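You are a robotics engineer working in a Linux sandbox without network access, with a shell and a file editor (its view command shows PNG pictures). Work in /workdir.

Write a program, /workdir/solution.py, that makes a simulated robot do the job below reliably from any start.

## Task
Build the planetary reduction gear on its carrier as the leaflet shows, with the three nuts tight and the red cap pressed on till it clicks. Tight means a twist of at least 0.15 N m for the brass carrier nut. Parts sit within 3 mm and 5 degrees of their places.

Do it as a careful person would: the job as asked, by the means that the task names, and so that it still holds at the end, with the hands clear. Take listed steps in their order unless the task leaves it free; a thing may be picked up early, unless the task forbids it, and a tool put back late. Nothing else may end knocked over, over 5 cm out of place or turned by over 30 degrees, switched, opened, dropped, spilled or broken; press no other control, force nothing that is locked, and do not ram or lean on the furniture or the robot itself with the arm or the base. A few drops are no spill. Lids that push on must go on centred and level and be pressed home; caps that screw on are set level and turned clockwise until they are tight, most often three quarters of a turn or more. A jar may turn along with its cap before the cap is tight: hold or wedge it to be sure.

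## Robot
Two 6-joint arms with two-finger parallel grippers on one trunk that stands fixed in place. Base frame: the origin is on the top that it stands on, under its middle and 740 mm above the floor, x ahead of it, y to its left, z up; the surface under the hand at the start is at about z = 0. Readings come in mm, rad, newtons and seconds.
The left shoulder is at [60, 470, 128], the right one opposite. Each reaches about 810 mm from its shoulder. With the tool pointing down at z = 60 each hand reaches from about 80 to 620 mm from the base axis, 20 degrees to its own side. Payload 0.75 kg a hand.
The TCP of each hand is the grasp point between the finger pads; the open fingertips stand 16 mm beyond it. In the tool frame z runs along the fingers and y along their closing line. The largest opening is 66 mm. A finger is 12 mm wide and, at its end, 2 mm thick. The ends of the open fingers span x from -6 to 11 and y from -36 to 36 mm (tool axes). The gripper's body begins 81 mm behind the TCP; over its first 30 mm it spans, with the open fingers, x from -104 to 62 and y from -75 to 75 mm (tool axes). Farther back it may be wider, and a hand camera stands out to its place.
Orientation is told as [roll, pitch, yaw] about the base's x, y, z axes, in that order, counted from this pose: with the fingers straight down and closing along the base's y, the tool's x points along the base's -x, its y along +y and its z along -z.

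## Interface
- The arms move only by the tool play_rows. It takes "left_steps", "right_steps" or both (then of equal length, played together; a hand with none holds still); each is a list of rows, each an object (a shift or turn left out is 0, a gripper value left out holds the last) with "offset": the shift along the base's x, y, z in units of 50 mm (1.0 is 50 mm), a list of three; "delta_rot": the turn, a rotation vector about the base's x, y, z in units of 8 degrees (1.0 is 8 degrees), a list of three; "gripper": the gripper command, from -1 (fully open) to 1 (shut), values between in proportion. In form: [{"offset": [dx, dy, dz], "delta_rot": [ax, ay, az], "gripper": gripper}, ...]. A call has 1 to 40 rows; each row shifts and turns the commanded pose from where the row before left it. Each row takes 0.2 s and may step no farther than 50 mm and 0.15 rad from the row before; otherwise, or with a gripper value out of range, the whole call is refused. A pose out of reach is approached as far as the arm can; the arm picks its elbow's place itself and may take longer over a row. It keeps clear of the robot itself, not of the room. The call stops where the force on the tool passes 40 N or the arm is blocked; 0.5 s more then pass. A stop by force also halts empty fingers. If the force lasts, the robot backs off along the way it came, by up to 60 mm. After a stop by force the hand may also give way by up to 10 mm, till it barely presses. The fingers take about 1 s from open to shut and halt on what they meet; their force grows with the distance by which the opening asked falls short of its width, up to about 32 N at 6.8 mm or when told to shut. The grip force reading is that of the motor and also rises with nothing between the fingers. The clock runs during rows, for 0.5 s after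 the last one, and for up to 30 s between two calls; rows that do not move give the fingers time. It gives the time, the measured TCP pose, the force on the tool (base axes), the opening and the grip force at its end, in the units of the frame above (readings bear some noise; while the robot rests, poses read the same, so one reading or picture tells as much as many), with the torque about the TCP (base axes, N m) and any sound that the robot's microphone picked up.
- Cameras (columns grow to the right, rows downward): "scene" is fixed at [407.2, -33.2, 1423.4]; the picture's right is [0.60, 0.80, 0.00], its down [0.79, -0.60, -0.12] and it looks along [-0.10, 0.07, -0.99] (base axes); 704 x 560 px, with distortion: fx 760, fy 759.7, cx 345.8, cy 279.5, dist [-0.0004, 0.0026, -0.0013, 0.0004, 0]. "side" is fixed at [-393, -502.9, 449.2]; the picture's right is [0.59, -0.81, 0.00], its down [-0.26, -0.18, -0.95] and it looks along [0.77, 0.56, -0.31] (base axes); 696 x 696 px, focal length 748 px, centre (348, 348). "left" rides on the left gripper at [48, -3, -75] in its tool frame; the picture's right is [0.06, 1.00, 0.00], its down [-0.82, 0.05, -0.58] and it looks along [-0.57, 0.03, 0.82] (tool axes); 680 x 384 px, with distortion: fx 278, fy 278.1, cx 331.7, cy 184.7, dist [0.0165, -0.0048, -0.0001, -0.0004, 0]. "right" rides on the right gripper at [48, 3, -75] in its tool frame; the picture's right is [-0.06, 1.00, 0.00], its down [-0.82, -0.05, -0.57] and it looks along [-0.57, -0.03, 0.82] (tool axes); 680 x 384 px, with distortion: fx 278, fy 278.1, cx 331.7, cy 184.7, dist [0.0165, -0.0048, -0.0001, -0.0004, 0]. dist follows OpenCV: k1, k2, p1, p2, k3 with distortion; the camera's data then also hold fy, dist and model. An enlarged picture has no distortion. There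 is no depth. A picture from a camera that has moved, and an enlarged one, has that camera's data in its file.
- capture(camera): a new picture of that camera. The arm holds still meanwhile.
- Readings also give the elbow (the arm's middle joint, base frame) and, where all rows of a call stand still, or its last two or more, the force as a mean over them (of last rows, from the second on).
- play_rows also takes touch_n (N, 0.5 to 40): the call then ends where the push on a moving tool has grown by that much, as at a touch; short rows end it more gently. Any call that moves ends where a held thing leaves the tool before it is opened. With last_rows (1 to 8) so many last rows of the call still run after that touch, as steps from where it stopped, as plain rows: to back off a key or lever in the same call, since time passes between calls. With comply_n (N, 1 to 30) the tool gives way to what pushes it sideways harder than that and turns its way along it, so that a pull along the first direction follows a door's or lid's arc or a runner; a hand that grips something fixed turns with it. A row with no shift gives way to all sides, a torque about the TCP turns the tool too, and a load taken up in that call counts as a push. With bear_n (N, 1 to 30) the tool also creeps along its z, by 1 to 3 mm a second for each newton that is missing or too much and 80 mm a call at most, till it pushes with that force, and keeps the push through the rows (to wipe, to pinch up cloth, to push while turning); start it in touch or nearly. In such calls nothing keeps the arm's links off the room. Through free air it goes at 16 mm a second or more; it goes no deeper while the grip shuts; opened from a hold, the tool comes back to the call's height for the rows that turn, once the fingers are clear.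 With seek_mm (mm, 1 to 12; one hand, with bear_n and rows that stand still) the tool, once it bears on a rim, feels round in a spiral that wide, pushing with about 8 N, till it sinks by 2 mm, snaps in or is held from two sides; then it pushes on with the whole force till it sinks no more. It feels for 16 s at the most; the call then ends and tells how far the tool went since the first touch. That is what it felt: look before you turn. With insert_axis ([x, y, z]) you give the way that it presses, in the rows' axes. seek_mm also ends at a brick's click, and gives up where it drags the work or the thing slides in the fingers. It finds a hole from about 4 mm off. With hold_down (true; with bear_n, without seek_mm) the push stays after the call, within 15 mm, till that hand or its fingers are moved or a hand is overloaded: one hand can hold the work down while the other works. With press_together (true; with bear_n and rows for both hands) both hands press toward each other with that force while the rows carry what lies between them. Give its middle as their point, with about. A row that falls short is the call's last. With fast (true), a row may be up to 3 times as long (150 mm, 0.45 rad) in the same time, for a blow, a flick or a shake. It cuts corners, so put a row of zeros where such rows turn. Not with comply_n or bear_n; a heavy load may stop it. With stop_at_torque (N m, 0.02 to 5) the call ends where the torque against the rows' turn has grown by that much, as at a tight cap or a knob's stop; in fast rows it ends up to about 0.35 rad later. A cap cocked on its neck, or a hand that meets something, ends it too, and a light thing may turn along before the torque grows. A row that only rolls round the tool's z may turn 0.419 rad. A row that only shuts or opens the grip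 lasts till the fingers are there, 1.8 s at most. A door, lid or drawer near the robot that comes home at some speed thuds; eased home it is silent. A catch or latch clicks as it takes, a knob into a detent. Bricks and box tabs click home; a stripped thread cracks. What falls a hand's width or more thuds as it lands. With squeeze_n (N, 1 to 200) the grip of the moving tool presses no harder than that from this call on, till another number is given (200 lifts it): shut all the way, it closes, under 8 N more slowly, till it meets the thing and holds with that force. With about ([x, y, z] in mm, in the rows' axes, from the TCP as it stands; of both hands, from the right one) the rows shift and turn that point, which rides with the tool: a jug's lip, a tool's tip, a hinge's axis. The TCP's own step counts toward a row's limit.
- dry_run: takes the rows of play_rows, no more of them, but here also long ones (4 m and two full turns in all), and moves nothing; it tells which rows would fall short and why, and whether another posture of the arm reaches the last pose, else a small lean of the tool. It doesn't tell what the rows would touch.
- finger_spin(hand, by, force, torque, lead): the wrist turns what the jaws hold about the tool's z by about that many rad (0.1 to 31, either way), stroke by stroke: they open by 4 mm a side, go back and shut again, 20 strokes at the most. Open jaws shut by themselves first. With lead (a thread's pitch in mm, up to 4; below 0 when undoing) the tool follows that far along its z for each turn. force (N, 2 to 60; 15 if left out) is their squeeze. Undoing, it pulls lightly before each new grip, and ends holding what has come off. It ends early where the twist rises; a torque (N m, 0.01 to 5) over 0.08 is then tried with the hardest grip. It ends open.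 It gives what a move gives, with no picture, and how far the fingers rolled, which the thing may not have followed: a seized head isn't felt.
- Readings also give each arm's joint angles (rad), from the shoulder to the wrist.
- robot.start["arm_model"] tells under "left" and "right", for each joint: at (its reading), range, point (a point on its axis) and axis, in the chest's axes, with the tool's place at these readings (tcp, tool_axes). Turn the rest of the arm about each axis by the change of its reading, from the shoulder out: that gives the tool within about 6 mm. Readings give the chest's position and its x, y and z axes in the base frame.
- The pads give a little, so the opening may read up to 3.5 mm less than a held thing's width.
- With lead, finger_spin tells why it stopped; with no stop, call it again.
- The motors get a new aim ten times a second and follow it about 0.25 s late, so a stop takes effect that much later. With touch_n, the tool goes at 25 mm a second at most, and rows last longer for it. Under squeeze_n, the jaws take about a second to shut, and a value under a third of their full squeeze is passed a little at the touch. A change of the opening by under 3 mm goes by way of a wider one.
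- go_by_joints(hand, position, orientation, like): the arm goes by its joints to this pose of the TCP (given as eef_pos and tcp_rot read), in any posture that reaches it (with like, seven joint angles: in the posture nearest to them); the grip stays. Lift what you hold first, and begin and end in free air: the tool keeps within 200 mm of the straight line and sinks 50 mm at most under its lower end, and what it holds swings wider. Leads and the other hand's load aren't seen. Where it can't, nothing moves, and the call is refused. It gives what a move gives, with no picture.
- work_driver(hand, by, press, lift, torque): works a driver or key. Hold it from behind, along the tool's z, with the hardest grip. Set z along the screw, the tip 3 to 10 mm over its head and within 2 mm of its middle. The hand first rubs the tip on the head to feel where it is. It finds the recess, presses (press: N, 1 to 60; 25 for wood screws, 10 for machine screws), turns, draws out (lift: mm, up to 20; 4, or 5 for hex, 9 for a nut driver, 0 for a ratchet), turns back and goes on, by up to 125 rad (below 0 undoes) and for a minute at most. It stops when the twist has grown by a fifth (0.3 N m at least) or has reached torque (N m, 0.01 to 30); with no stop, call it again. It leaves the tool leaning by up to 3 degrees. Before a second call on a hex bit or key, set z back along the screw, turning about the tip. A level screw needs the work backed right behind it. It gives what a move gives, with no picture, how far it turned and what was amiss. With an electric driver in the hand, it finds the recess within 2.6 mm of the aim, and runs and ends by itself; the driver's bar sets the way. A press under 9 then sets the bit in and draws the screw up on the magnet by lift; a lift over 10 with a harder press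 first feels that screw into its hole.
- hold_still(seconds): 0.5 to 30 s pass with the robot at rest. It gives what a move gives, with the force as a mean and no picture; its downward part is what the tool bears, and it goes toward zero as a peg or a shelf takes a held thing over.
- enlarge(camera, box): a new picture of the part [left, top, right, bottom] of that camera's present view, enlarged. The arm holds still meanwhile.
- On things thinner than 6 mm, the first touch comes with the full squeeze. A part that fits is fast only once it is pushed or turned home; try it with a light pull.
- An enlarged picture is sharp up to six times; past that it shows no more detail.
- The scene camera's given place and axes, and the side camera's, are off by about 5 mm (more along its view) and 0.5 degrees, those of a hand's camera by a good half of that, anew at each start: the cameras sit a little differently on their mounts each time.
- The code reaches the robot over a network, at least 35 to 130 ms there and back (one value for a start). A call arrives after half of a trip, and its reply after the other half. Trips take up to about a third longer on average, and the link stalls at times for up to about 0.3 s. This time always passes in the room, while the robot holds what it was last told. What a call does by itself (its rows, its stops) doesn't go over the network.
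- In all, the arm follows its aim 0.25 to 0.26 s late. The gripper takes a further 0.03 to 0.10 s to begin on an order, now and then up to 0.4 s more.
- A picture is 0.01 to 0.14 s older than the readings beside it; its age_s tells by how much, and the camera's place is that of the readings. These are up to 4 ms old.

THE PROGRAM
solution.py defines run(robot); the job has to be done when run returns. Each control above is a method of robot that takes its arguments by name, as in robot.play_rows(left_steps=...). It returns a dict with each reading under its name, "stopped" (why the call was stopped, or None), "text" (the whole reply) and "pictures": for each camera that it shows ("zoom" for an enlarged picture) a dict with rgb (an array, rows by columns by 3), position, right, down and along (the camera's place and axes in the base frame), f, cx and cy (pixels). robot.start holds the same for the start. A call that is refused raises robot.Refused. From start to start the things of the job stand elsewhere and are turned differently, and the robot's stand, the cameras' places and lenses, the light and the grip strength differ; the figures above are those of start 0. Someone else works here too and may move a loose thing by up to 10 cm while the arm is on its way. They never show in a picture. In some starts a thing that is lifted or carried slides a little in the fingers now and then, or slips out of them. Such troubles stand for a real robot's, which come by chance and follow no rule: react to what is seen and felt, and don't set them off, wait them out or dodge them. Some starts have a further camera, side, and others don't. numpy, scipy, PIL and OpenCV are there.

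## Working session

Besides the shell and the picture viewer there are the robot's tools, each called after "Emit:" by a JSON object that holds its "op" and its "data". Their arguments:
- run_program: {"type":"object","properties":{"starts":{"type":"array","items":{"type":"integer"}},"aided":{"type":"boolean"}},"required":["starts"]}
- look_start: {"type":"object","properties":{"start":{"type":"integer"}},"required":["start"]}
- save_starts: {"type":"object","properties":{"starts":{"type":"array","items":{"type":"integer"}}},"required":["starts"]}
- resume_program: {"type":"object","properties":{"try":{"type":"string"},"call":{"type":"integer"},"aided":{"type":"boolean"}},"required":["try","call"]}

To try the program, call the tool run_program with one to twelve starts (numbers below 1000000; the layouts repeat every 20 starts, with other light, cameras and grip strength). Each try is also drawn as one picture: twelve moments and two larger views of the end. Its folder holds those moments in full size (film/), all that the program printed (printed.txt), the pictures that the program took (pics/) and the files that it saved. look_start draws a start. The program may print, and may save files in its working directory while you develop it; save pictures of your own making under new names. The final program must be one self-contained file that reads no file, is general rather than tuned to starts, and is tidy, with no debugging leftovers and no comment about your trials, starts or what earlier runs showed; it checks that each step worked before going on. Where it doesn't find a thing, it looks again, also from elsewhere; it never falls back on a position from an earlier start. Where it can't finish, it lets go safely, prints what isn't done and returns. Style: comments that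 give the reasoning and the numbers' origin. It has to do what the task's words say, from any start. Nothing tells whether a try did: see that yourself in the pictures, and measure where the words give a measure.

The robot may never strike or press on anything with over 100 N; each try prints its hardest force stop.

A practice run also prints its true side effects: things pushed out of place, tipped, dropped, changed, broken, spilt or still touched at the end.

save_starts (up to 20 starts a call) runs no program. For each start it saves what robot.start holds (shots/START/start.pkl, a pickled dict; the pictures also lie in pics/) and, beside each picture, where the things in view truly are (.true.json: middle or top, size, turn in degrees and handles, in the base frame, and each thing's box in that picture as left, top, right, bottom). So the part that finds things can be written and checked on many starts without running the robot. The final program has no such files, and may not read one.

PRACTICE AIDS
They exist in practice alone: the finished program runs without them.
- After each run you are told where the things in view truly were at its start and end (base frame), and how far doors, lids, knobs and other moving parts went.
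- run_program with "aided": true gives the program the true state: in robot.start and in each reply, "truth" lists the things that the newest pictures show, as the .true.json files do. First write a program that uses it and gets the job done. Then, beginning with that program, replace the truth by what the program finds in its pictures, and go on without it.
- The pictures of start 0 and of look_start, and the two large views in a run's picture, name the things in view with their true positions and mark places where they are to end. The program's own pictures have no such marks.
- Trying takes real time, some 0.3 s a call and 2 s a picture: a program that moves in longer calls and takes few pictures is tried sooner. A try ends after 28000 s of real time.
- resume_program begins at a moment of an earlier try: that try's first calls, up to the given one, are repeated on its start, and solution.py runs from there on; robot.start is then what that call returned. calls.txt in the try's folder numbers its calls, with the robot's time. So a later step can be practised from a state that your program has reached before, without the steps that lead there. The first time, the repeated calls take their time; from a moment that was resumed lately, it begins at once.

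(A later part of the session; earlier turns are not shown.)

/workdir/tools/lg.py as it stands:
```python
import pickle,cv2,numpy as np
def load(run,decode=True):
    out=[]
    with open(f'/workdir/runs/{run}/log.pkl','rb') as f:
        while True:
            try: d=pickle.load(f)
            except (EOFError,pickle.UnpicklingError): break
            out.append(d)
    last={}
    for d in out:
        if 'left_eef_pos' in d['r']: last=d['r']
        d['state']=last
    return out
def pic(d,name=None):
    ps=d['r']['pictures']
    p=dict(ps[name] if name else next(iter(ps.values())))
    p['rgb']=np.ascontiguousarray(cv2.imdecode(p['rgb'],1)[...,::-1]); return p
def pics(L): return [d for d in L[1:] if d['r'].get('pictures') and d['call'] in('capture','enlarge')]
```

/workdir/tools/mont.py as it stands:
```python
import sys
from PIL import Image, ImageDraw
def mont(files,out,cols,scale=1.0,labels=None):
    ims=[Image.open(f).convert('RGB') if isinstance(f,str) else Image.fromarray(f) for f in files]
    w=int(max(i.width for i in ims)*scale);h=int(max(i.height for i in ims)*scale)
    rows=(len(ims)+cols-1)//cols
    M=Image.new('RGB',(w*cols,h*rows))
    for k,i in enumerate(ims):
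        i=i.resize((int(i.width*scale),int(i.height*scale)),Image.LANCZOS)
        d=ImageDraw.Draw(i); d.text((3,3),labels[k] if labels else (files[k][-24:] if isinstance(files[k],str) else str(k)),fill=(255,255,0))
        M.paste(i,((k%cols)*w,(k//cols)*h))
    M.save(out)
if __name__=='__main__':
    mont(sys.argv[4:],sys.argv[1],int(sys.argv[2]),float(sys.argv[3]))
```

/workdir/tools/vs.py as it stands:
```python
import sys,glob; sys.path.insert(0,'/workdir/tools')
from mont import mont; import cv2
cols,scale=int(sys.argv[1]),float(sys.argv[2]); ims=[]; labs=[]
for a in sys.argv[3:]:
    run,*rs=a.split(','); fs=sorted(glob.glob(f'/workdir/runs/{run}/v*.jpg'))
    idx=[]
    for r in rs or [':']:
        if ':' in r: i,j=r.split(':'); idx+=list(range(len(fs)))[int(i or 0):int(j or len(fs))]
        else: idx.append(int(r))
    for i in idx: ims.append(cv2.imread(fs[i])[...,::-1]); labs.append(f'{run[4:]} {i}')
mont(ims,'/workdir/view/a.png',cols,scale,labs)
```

View /workdir/view/a.png

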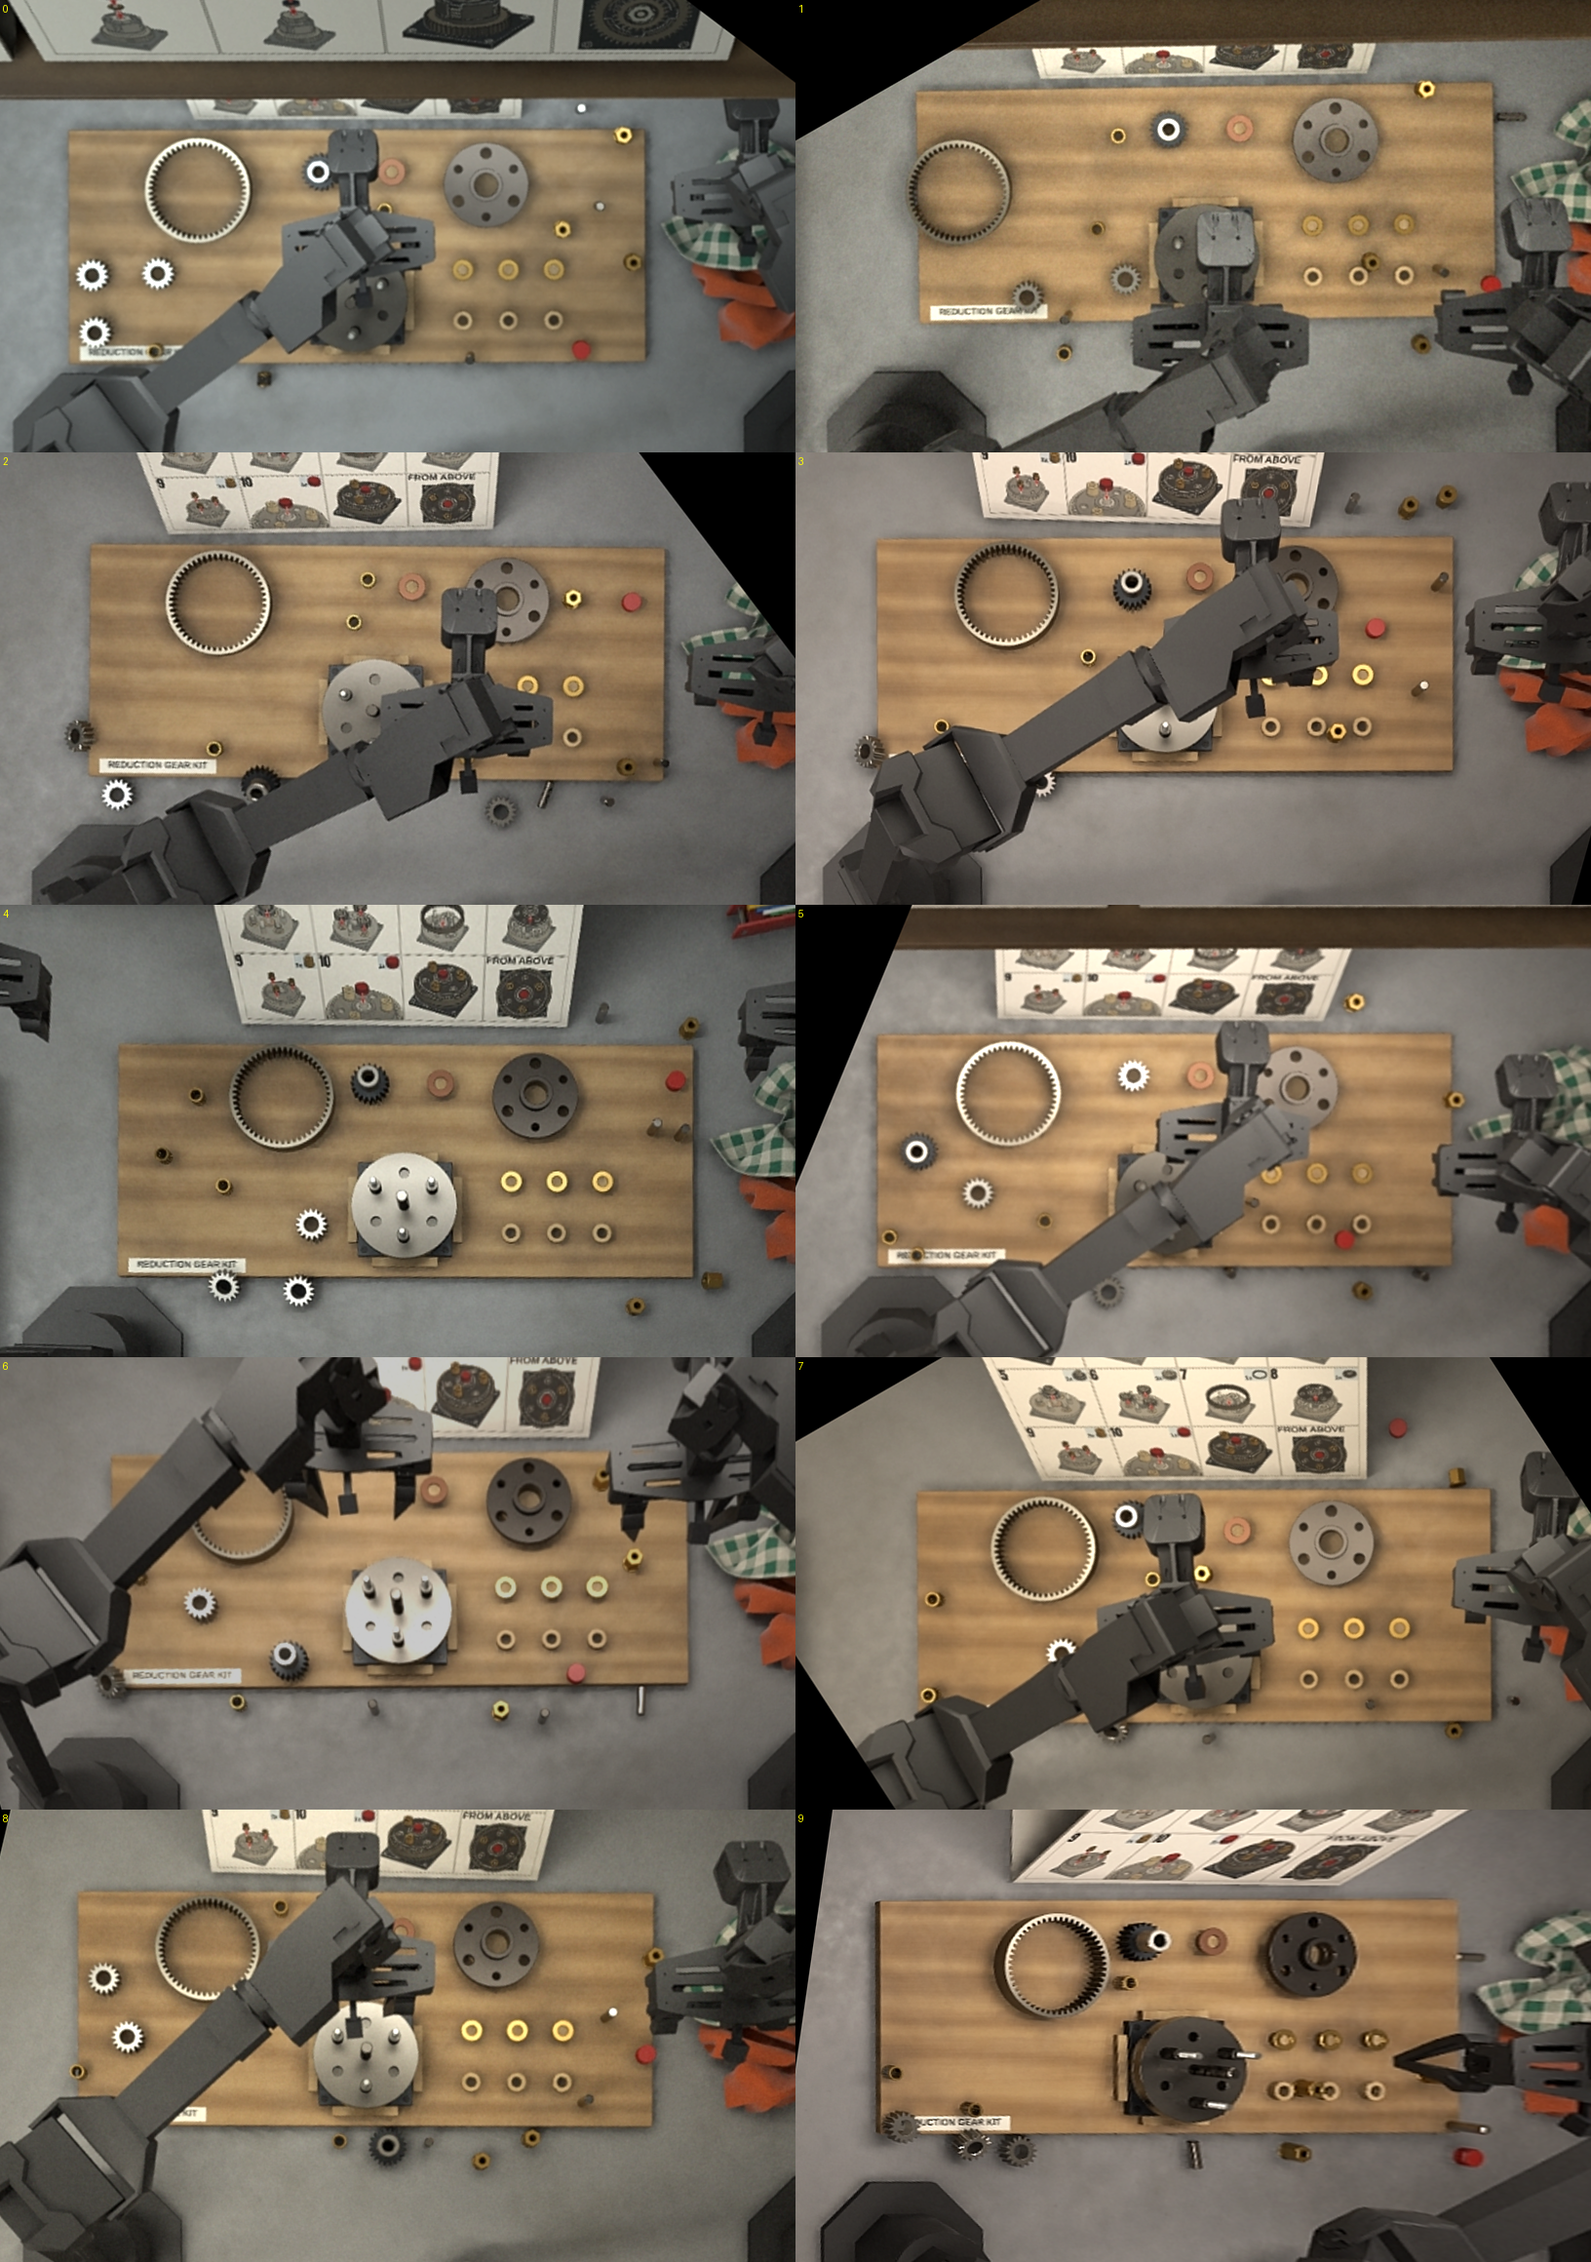

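View /workdir/view/b.png

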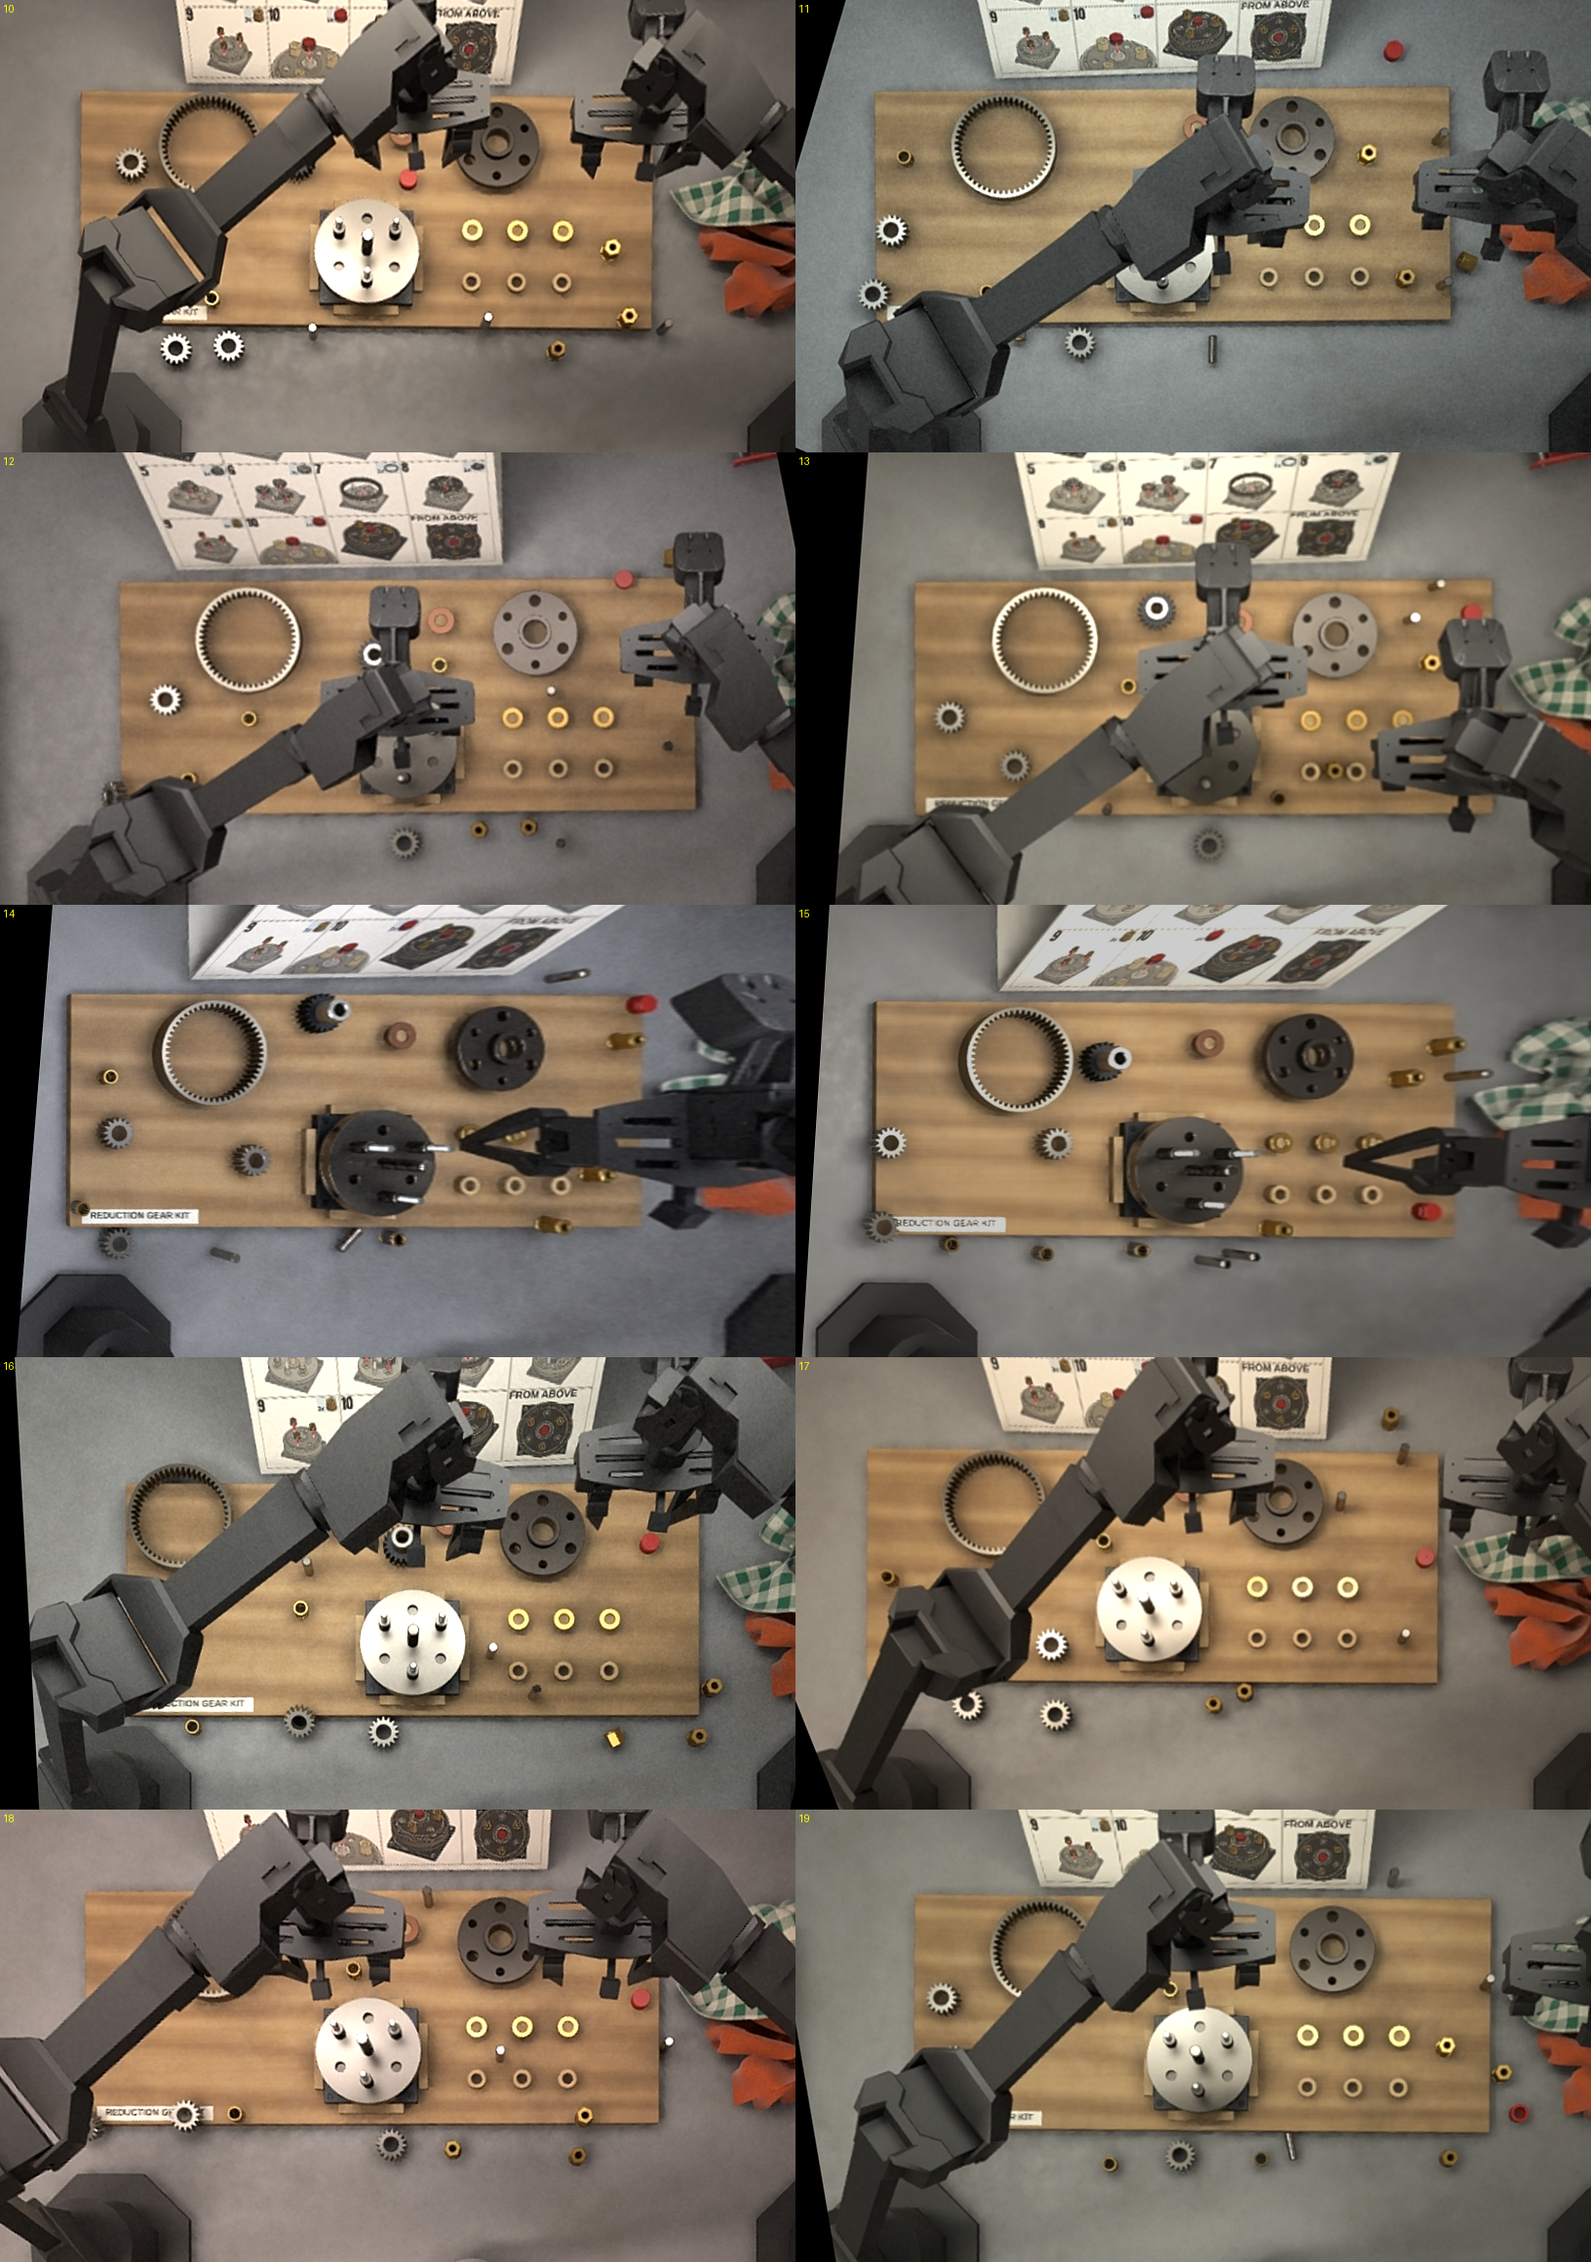

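```bash
cd /workdir; python - <<'E'
import sys,pickle; sys.path.insert(0,'tools')
import numpy as np, cv2
from mont import mont
ims=[];labs=[]
for k in range(20):
    st=pickle.load(open(f'shots/{k}/start.pkl','rb'))
    print(k,list(st['pictures']),np.round(st['left_eef_pos']),np.round(st['left_tcp_rot'],2),np.round(st['right_eef_pos']),np.round(st['right_tcp_rot'],2),st['pictures']['side']['position'] if 'side' in st['pictures'] else '')
    if 'side' in st['pictures']: ims.append(st['pictures']['side']['rgb']); labs.append(str(k))
mont(ims[:6],'view/a.png',3,0.75,labs)
E
```

```text
0 ['scene', 'right', 'left', 'side'] [341.  90. 242.] [ 0.02  0.01 -0.  ] [ 392. -297.  244.] [-0.01  0.02  0.  ] [-393.  -502.9  449.2]
1 ['scene', 'right', 'left', 'side'] [280.  73. 289.] [ 0.02  0.01 -0.  ] [ 297. -192.  276.] [-0.01  0.01  0.  ] [-359.2 -566.6  522.6]
2 ['scene', 'right', 'left', 'side'] [288.  28. 263.] [ 0.02  0.01 -0.01] [ 331. -255.  245.] [-0.01  0.02  0.  ] [103.5 964.  538.3]
3 ['scene', 'right', 'left', 'side'] [281.  66. 276.] [ 0.02  0.01 -0.  ] [ 286. -208.  278.] [-0.01  0.01  0.  ] [ 581.3 1020.9  458. ]
4 ['scene', 'right', 'left', 'side'] [395. 469. 238.] [0.   0.02 0.  ] [ 349. -316.  245.] [-0.01  0.02  0.  ] [ 89.  952.6 424.5]
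5 ['scene', 'right', 'left', 'side'] [338. 104. 243.] [ 0.02  0.01 -0.  ] [ 305. -178.  244.] [-0.02  0.01  0.  ] [ 12.8 919.8 535. ]
6 ['scene', 'right', 'left', 'side'] [337. 105. 243.] [ 0.02  0.01 -0.01] [ 294. -197.  277.] [-0.02  0.01  0.  ] [352.  985.8 365.6]
7 ['scene', 'right', 'left', 'side'] [287.  36. 276.] [ 0.02  0.01 -0.01] [ 314. -276.  277.] [-0.01  0.01  0.  ] [-587.4 1237.8 1047.8]
8 ['scene', 'right', 'left', 'side'] [324. 142. 243.] [ 0.02  0.01 -0.  ] [ 303. -182.  288.] [-0.02  0.01  0.  ] [ 24.7 975.1 442.4]
9 ['scene', 'right', 'left', 'side'] [342.  88. 242.] [ 0.02  0.01 -0.  ] [ 316. -157.  287.] [-0.01  0.01  0.  ] [ -8.1 966.4 433.4]
10 ['scene', 'right', 'left', 'side'] [340.  95. 243.] [ 0.02  0.01 -0.  ] [ 323. -141.  243.] [-0.02  0.01  0.01] [613.4 845.  556.3]
11 ['scene', 'right', 'left', 'side'] [279.  76. 284.] [ 0.02  0.01 -0.  ] [ 300. -186.  244.] [-0.02  0.01  0.01] [532.4 925.3 563.1]
12 ['scene', 'right', 'left', 'side'] [285.  43. 268.] [ 0.02  0.01 -0.01] [ 335. -251.  267.] [-0.01  0.01  0.  ] [-48.1 990.5 484.9]
13 ['scene', 'right', 'left', 'side'] [343.  83. 243.] [ 0.02  0.01 -0.  ] [ 265. -115.  286.] [-0.02  0.01  0.  ] [-247.8 1510.1  824. ]
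14 ['scene', 'right', 'left', 'side'] [348. 232. 244.] [ 0.01  0.01 -0.  ] [340. -90. 242.] [-0.02  0.02  0.01] [  33.7 -132.8 1079.6]
15 ['scene', 'right', 'left', 'side'] [319. 150. 243.] [ 0.02  0.01 -0.  ] [ 330. -123.  264.] [-0.02  0.02  0.01] [ -46.5 -189.7 1391.9]
16 ['scene', 'right', 'left', 'side'] [278.  79. 280.] [ 0.02  0.01 -0.  ] [ 325. -136.  243.] [-0.02  0.02  0.01] [173.8 923.7 402.5]
17 ['scene', 'right', 'left', 'side'] [350.  48. 242.] [ 0.02  0.01 -0.01] [ 333. -253.  244.] [-0.01  0.02  0.  ] [-237.  -517.6  530. ]
18 ['scene', 'right', 'left', 'side'] [328. 132. 243.] [ 0.02  0.01 -0.  ] [ 328. -131.  243.] [-0.02  0.01  0.01] [112.5 954.2 516.2]
19 ['scene', 'right', 'left', 'side'] [349.  54. 242.] [ 0.02  0.01 -0.  ] [ 310. -282.  303.] [-0.01  0.01  0.  ] [387.9 892.5 417.3]
```

View /workdir/view/a.png

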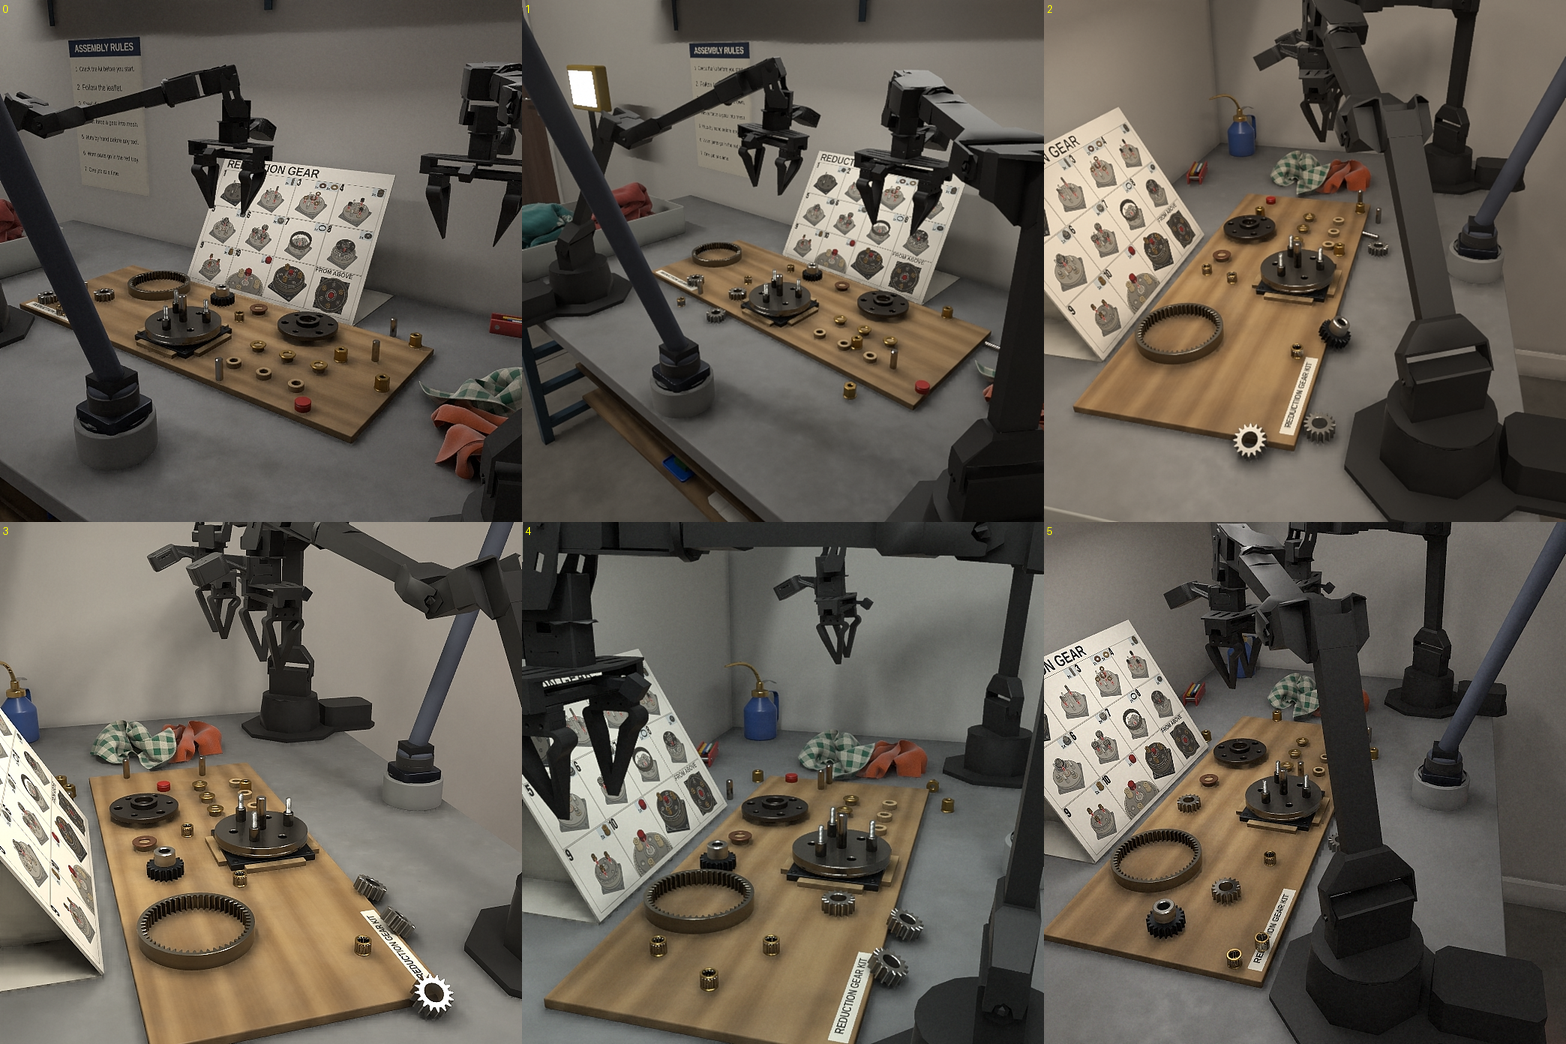

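```bash
cd /workdir; python - <<'E'
import sys,pickle
import numpy as np
np.set_printoptions(precision=0,suppress=True)
def cam(k,n='side'): return pickle.load(open(f'shots/{k}/start.pkl','rb'))['pictures'][n]
def ray(p,uv): d=np.array(p['along'])+(uv[0]-p['cx'])/p['f']*np.array(p['right'])+(uv[1]-p['cy'])/p['f']*np.array(p['down']); return np.array(p['position']),d
def ground(p,uv,z=0,ax=2): o,d=ray(p,uv); return o+d*(z-o[ax])/d[ax]
def m(k,x,y): return ((x-522*(k%3))/.75,(y-522*(k//3))/.75)
p=cam(0); print('0 br',ground(p,(472,428)),'wall',ground(p,(560,402)),ground(p,(100,293)))
br=ground(p,(472,428)); print('tr',ground(p,(528,234),br[1],1))
for k,bl,brr,tr,wall in((2,(1103,360),(1197,225),(1120,108),(1205,152)),(4,(602,922),(727,820),(640,650),(735,727)),(5,(1094,862),(1210,740),(1131,622),None),(3,(103,973),None,None,None)):
    p=cam(k); print(k,'bl',ground(p,m(k,*bl)))
    if brr: b=ground(p,m(k,*brr)); print('  br',b,'tr',ground(p,m(k,*tr),b[1],1))
    if wall: print('  corner',ground(p,m(k,*wall)))
p=cam(2); print('base oct',[ground(p,m(2,*u)) for u in((1345,468),(1393,512),(1358,412))], 'pole',ground(p,m(2,1445,270)),ground(p,m(2,1500,275)))
print('turret',ground(p,m(2,1385,392),470,1),ground(p,m(2,1385,440),470,1),ground(p,m(2,1400,345),470,1),ground(p,m(2,1400,385),470,1))
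print('pole top',ground(p,m(2,1560,60),0,1),ground(p,m(2,1490,215),0,1))
E
```

```text
0 br [513. -69.   0.] wall [ 682. -136.    0.] [ 697. 1034.    0.]
tr [665. -69. 260.]
2 bl [545. 382.   0.]
  br [588. -92.   0.] tr [733. -92. 252.]
  corner [ 763. -583.    0.]
4 bl [510. 276.   0.]
  br [486. -87.   0.] tr [625. -87. 274.]
  corner [ 695. -710.    0.]
5 bl [510. 329.   0.]
  br [ 514. -132.    0.] tr [ 669. -132.  252.]
3 bl [555. 351.  -0.]
base oct [array([159., 500.,   0.]), array([ 98., 548.,   0.]), array([157., 405.,   0.])] pole [47. -8.  0.] [-55. -11.   0.]
turret [122. 470.  99.] [117. 470.  25.] [110. 470. 167.] [106. 470. 112.]
pole top [-79.   0. 390.] [-17.   0. 125.]
```

```bash
cd /workdir; python tools/vs.py 3 0.7 009_start4,0:6 010_start64,20:26; python - <<'E'
import sys; sys.path.insert(0,'/workdir/tools')
from lg import *
L=load('011_start24')
for d in L[-60:-25]:
    r=d['r']
    if 'left_wrist_torque' in r: print(d['n'],d['call'],len(d['kw'].get('left_steps',[])),r['clock'],r['left_wrist_torque'],round(r['left_joint angles'][6],2),r['left_grip_width'],r['left_eef_pos'],r['stopped'])
E
```

```text
55 play_rows 5 185.1 [-0.07, -0.03, -0.06] 2.71 34.1 [282.0, 117.5, 100.0] None
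56 play_rows 1 186.3 [-0.03, 0.05, -0.07] 2.71 18.1 [280.8, 116.3, 99.5] None
57 play_rows 2 187.3 [-0.09, -0.01, -0.07] 2.71 18.1 [280.8, 116.3, 99.5] None
58 play_rows 8 189.5 [-0.01, -0.09, 0.08] 1.42 18.1 [279.4, 117.1, 99.4] None
59 play_rows 8 191.7 [-0.09, 0.05, 0.1] 0.12 18.1 [279.7, 118.9, 99.0] None
60 play_rows 8 193.9 [0.04, 0.02, 0.08] -1.18 18.1 [281.7, 119.1, 98.6] None
61 play_rows 8 196.1 [-0.06, -0.05, 0.08] -2.48 18.1 [282.2, 117.4, 98.4] None
62 play_rows 2 197.1 [0.11, 0.05, -0.1] -2.46 18.1 [282.2, 117.4, 98.4] None
63 play_rows 1 198.1 [0.08, 0.02, -0.04] -2.46 34.1 [280.9, 116.3, 97.9] None
64 play_rows 5 199.7 [-0.11, -0.06, 0.03] -2.46 34.1 [280.1, 115.6, 103.2] None
65 play_rows 14 203.1 [-0.06, -0.1, -0.04] 2.52 34.1 [279.2, 114.4, 106.0] None
67 play_rows 5 204.8 [0.07, 0.07, 0.07] 2.51 34.1 [281.1, 118.7, 96.8] None
68 play_rows 1 206.0 [0.06, -0.11, 0.03] 2.5 20.2 [281.1, 119.0, 96.7] None
69 play_rows 2 207.0 [0.11, -0.02, 0.09] 2.5 20.2 [281.2, 119.0, 96.7] None
70 play_rows 8 209.2 [0.19, 0.15, 0.08] 1.21 18.1 [281.7, 117.9, 96.3] None
71 play_rows 8 211.4 [-0.01, -0.11, 0.08] -0.09 18.1 [281.2, 117.4, 96.1] None
72 play_rows 8 213.6 [0.02, 0.17, 0.13] -1.39 18.1 [280.4, 117.6, 95.6] None
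73 play_rows 8 215.8 [0.2, -0.06, 0.1] -2.69 18.1 [280.3, 118.4, 95.5] None
74 play_rows 2 216.8 [-0.03, -0.01, -0.08] -2.67 18.1 [280.3, 118.4, 95.5] None
75 play_rows 1 217.8 [-0.09, -0.01, -0.04] -2.67 34.1 [280.5, 118.8, 95.1] None
76 play_rows 5 219.4 [-0.08, 0.0, -0.06] -2.67 34.1 [280.9, 119.4, 99.7] None
77 play_rows 14 222.8 [-0.06, 0.01, -0.09] 2.35 34.1 [282.4, 119.1, 102.9] None
79 play_rows 5 224.7 [0.02, 0.09, -0.03] 2.36 34.1 [280.9, 118.3, 96.4] None
80 play_rows 1 225.9 [-0.17, -0.1, 0.01] 2.36 17.9 [280.8, 118.6, 95.0] None
81 play_rows 2 226.9 [0.06, 0.07, -0.04] 2.36 17.9 [280.8, 118.6, 94.9] None
82 play_rows 8 229.1 [0.03, 0.17, 0.14] 1.08 17.9 [281.5, 118.1, 94.7] None
83 play_rows 8 231.3 [-0.24, 0.0, 0.09] -0.22 17.9 [281.1, 117.3, 94.5] None
84 play_rows 8 233.5 [-0.21, 0.01, 0.12] -1.52 17.9 [280.1, 117.5, 94.2] None
85 play_rows 8 235.7 [-0.07, -0.16, 0.07] -2.83 18.1 [280.2, 118.4, 94.1] None
86 play_rows 2 236.7 [-0.18, 0.07, -0.08] -2.8 18.1 [280.2, 118.4, 94.1] None
87 play_rows 1 237.7 [0.08, 0.02, 0.01] -2.8 33.9 [280.0, 118.3, 93.7] None
88 play_rows 5 239.3 [-0.05, -0.1, 0.02] -2.8 34.1 [278.8, 117.6, 99.7] None
```

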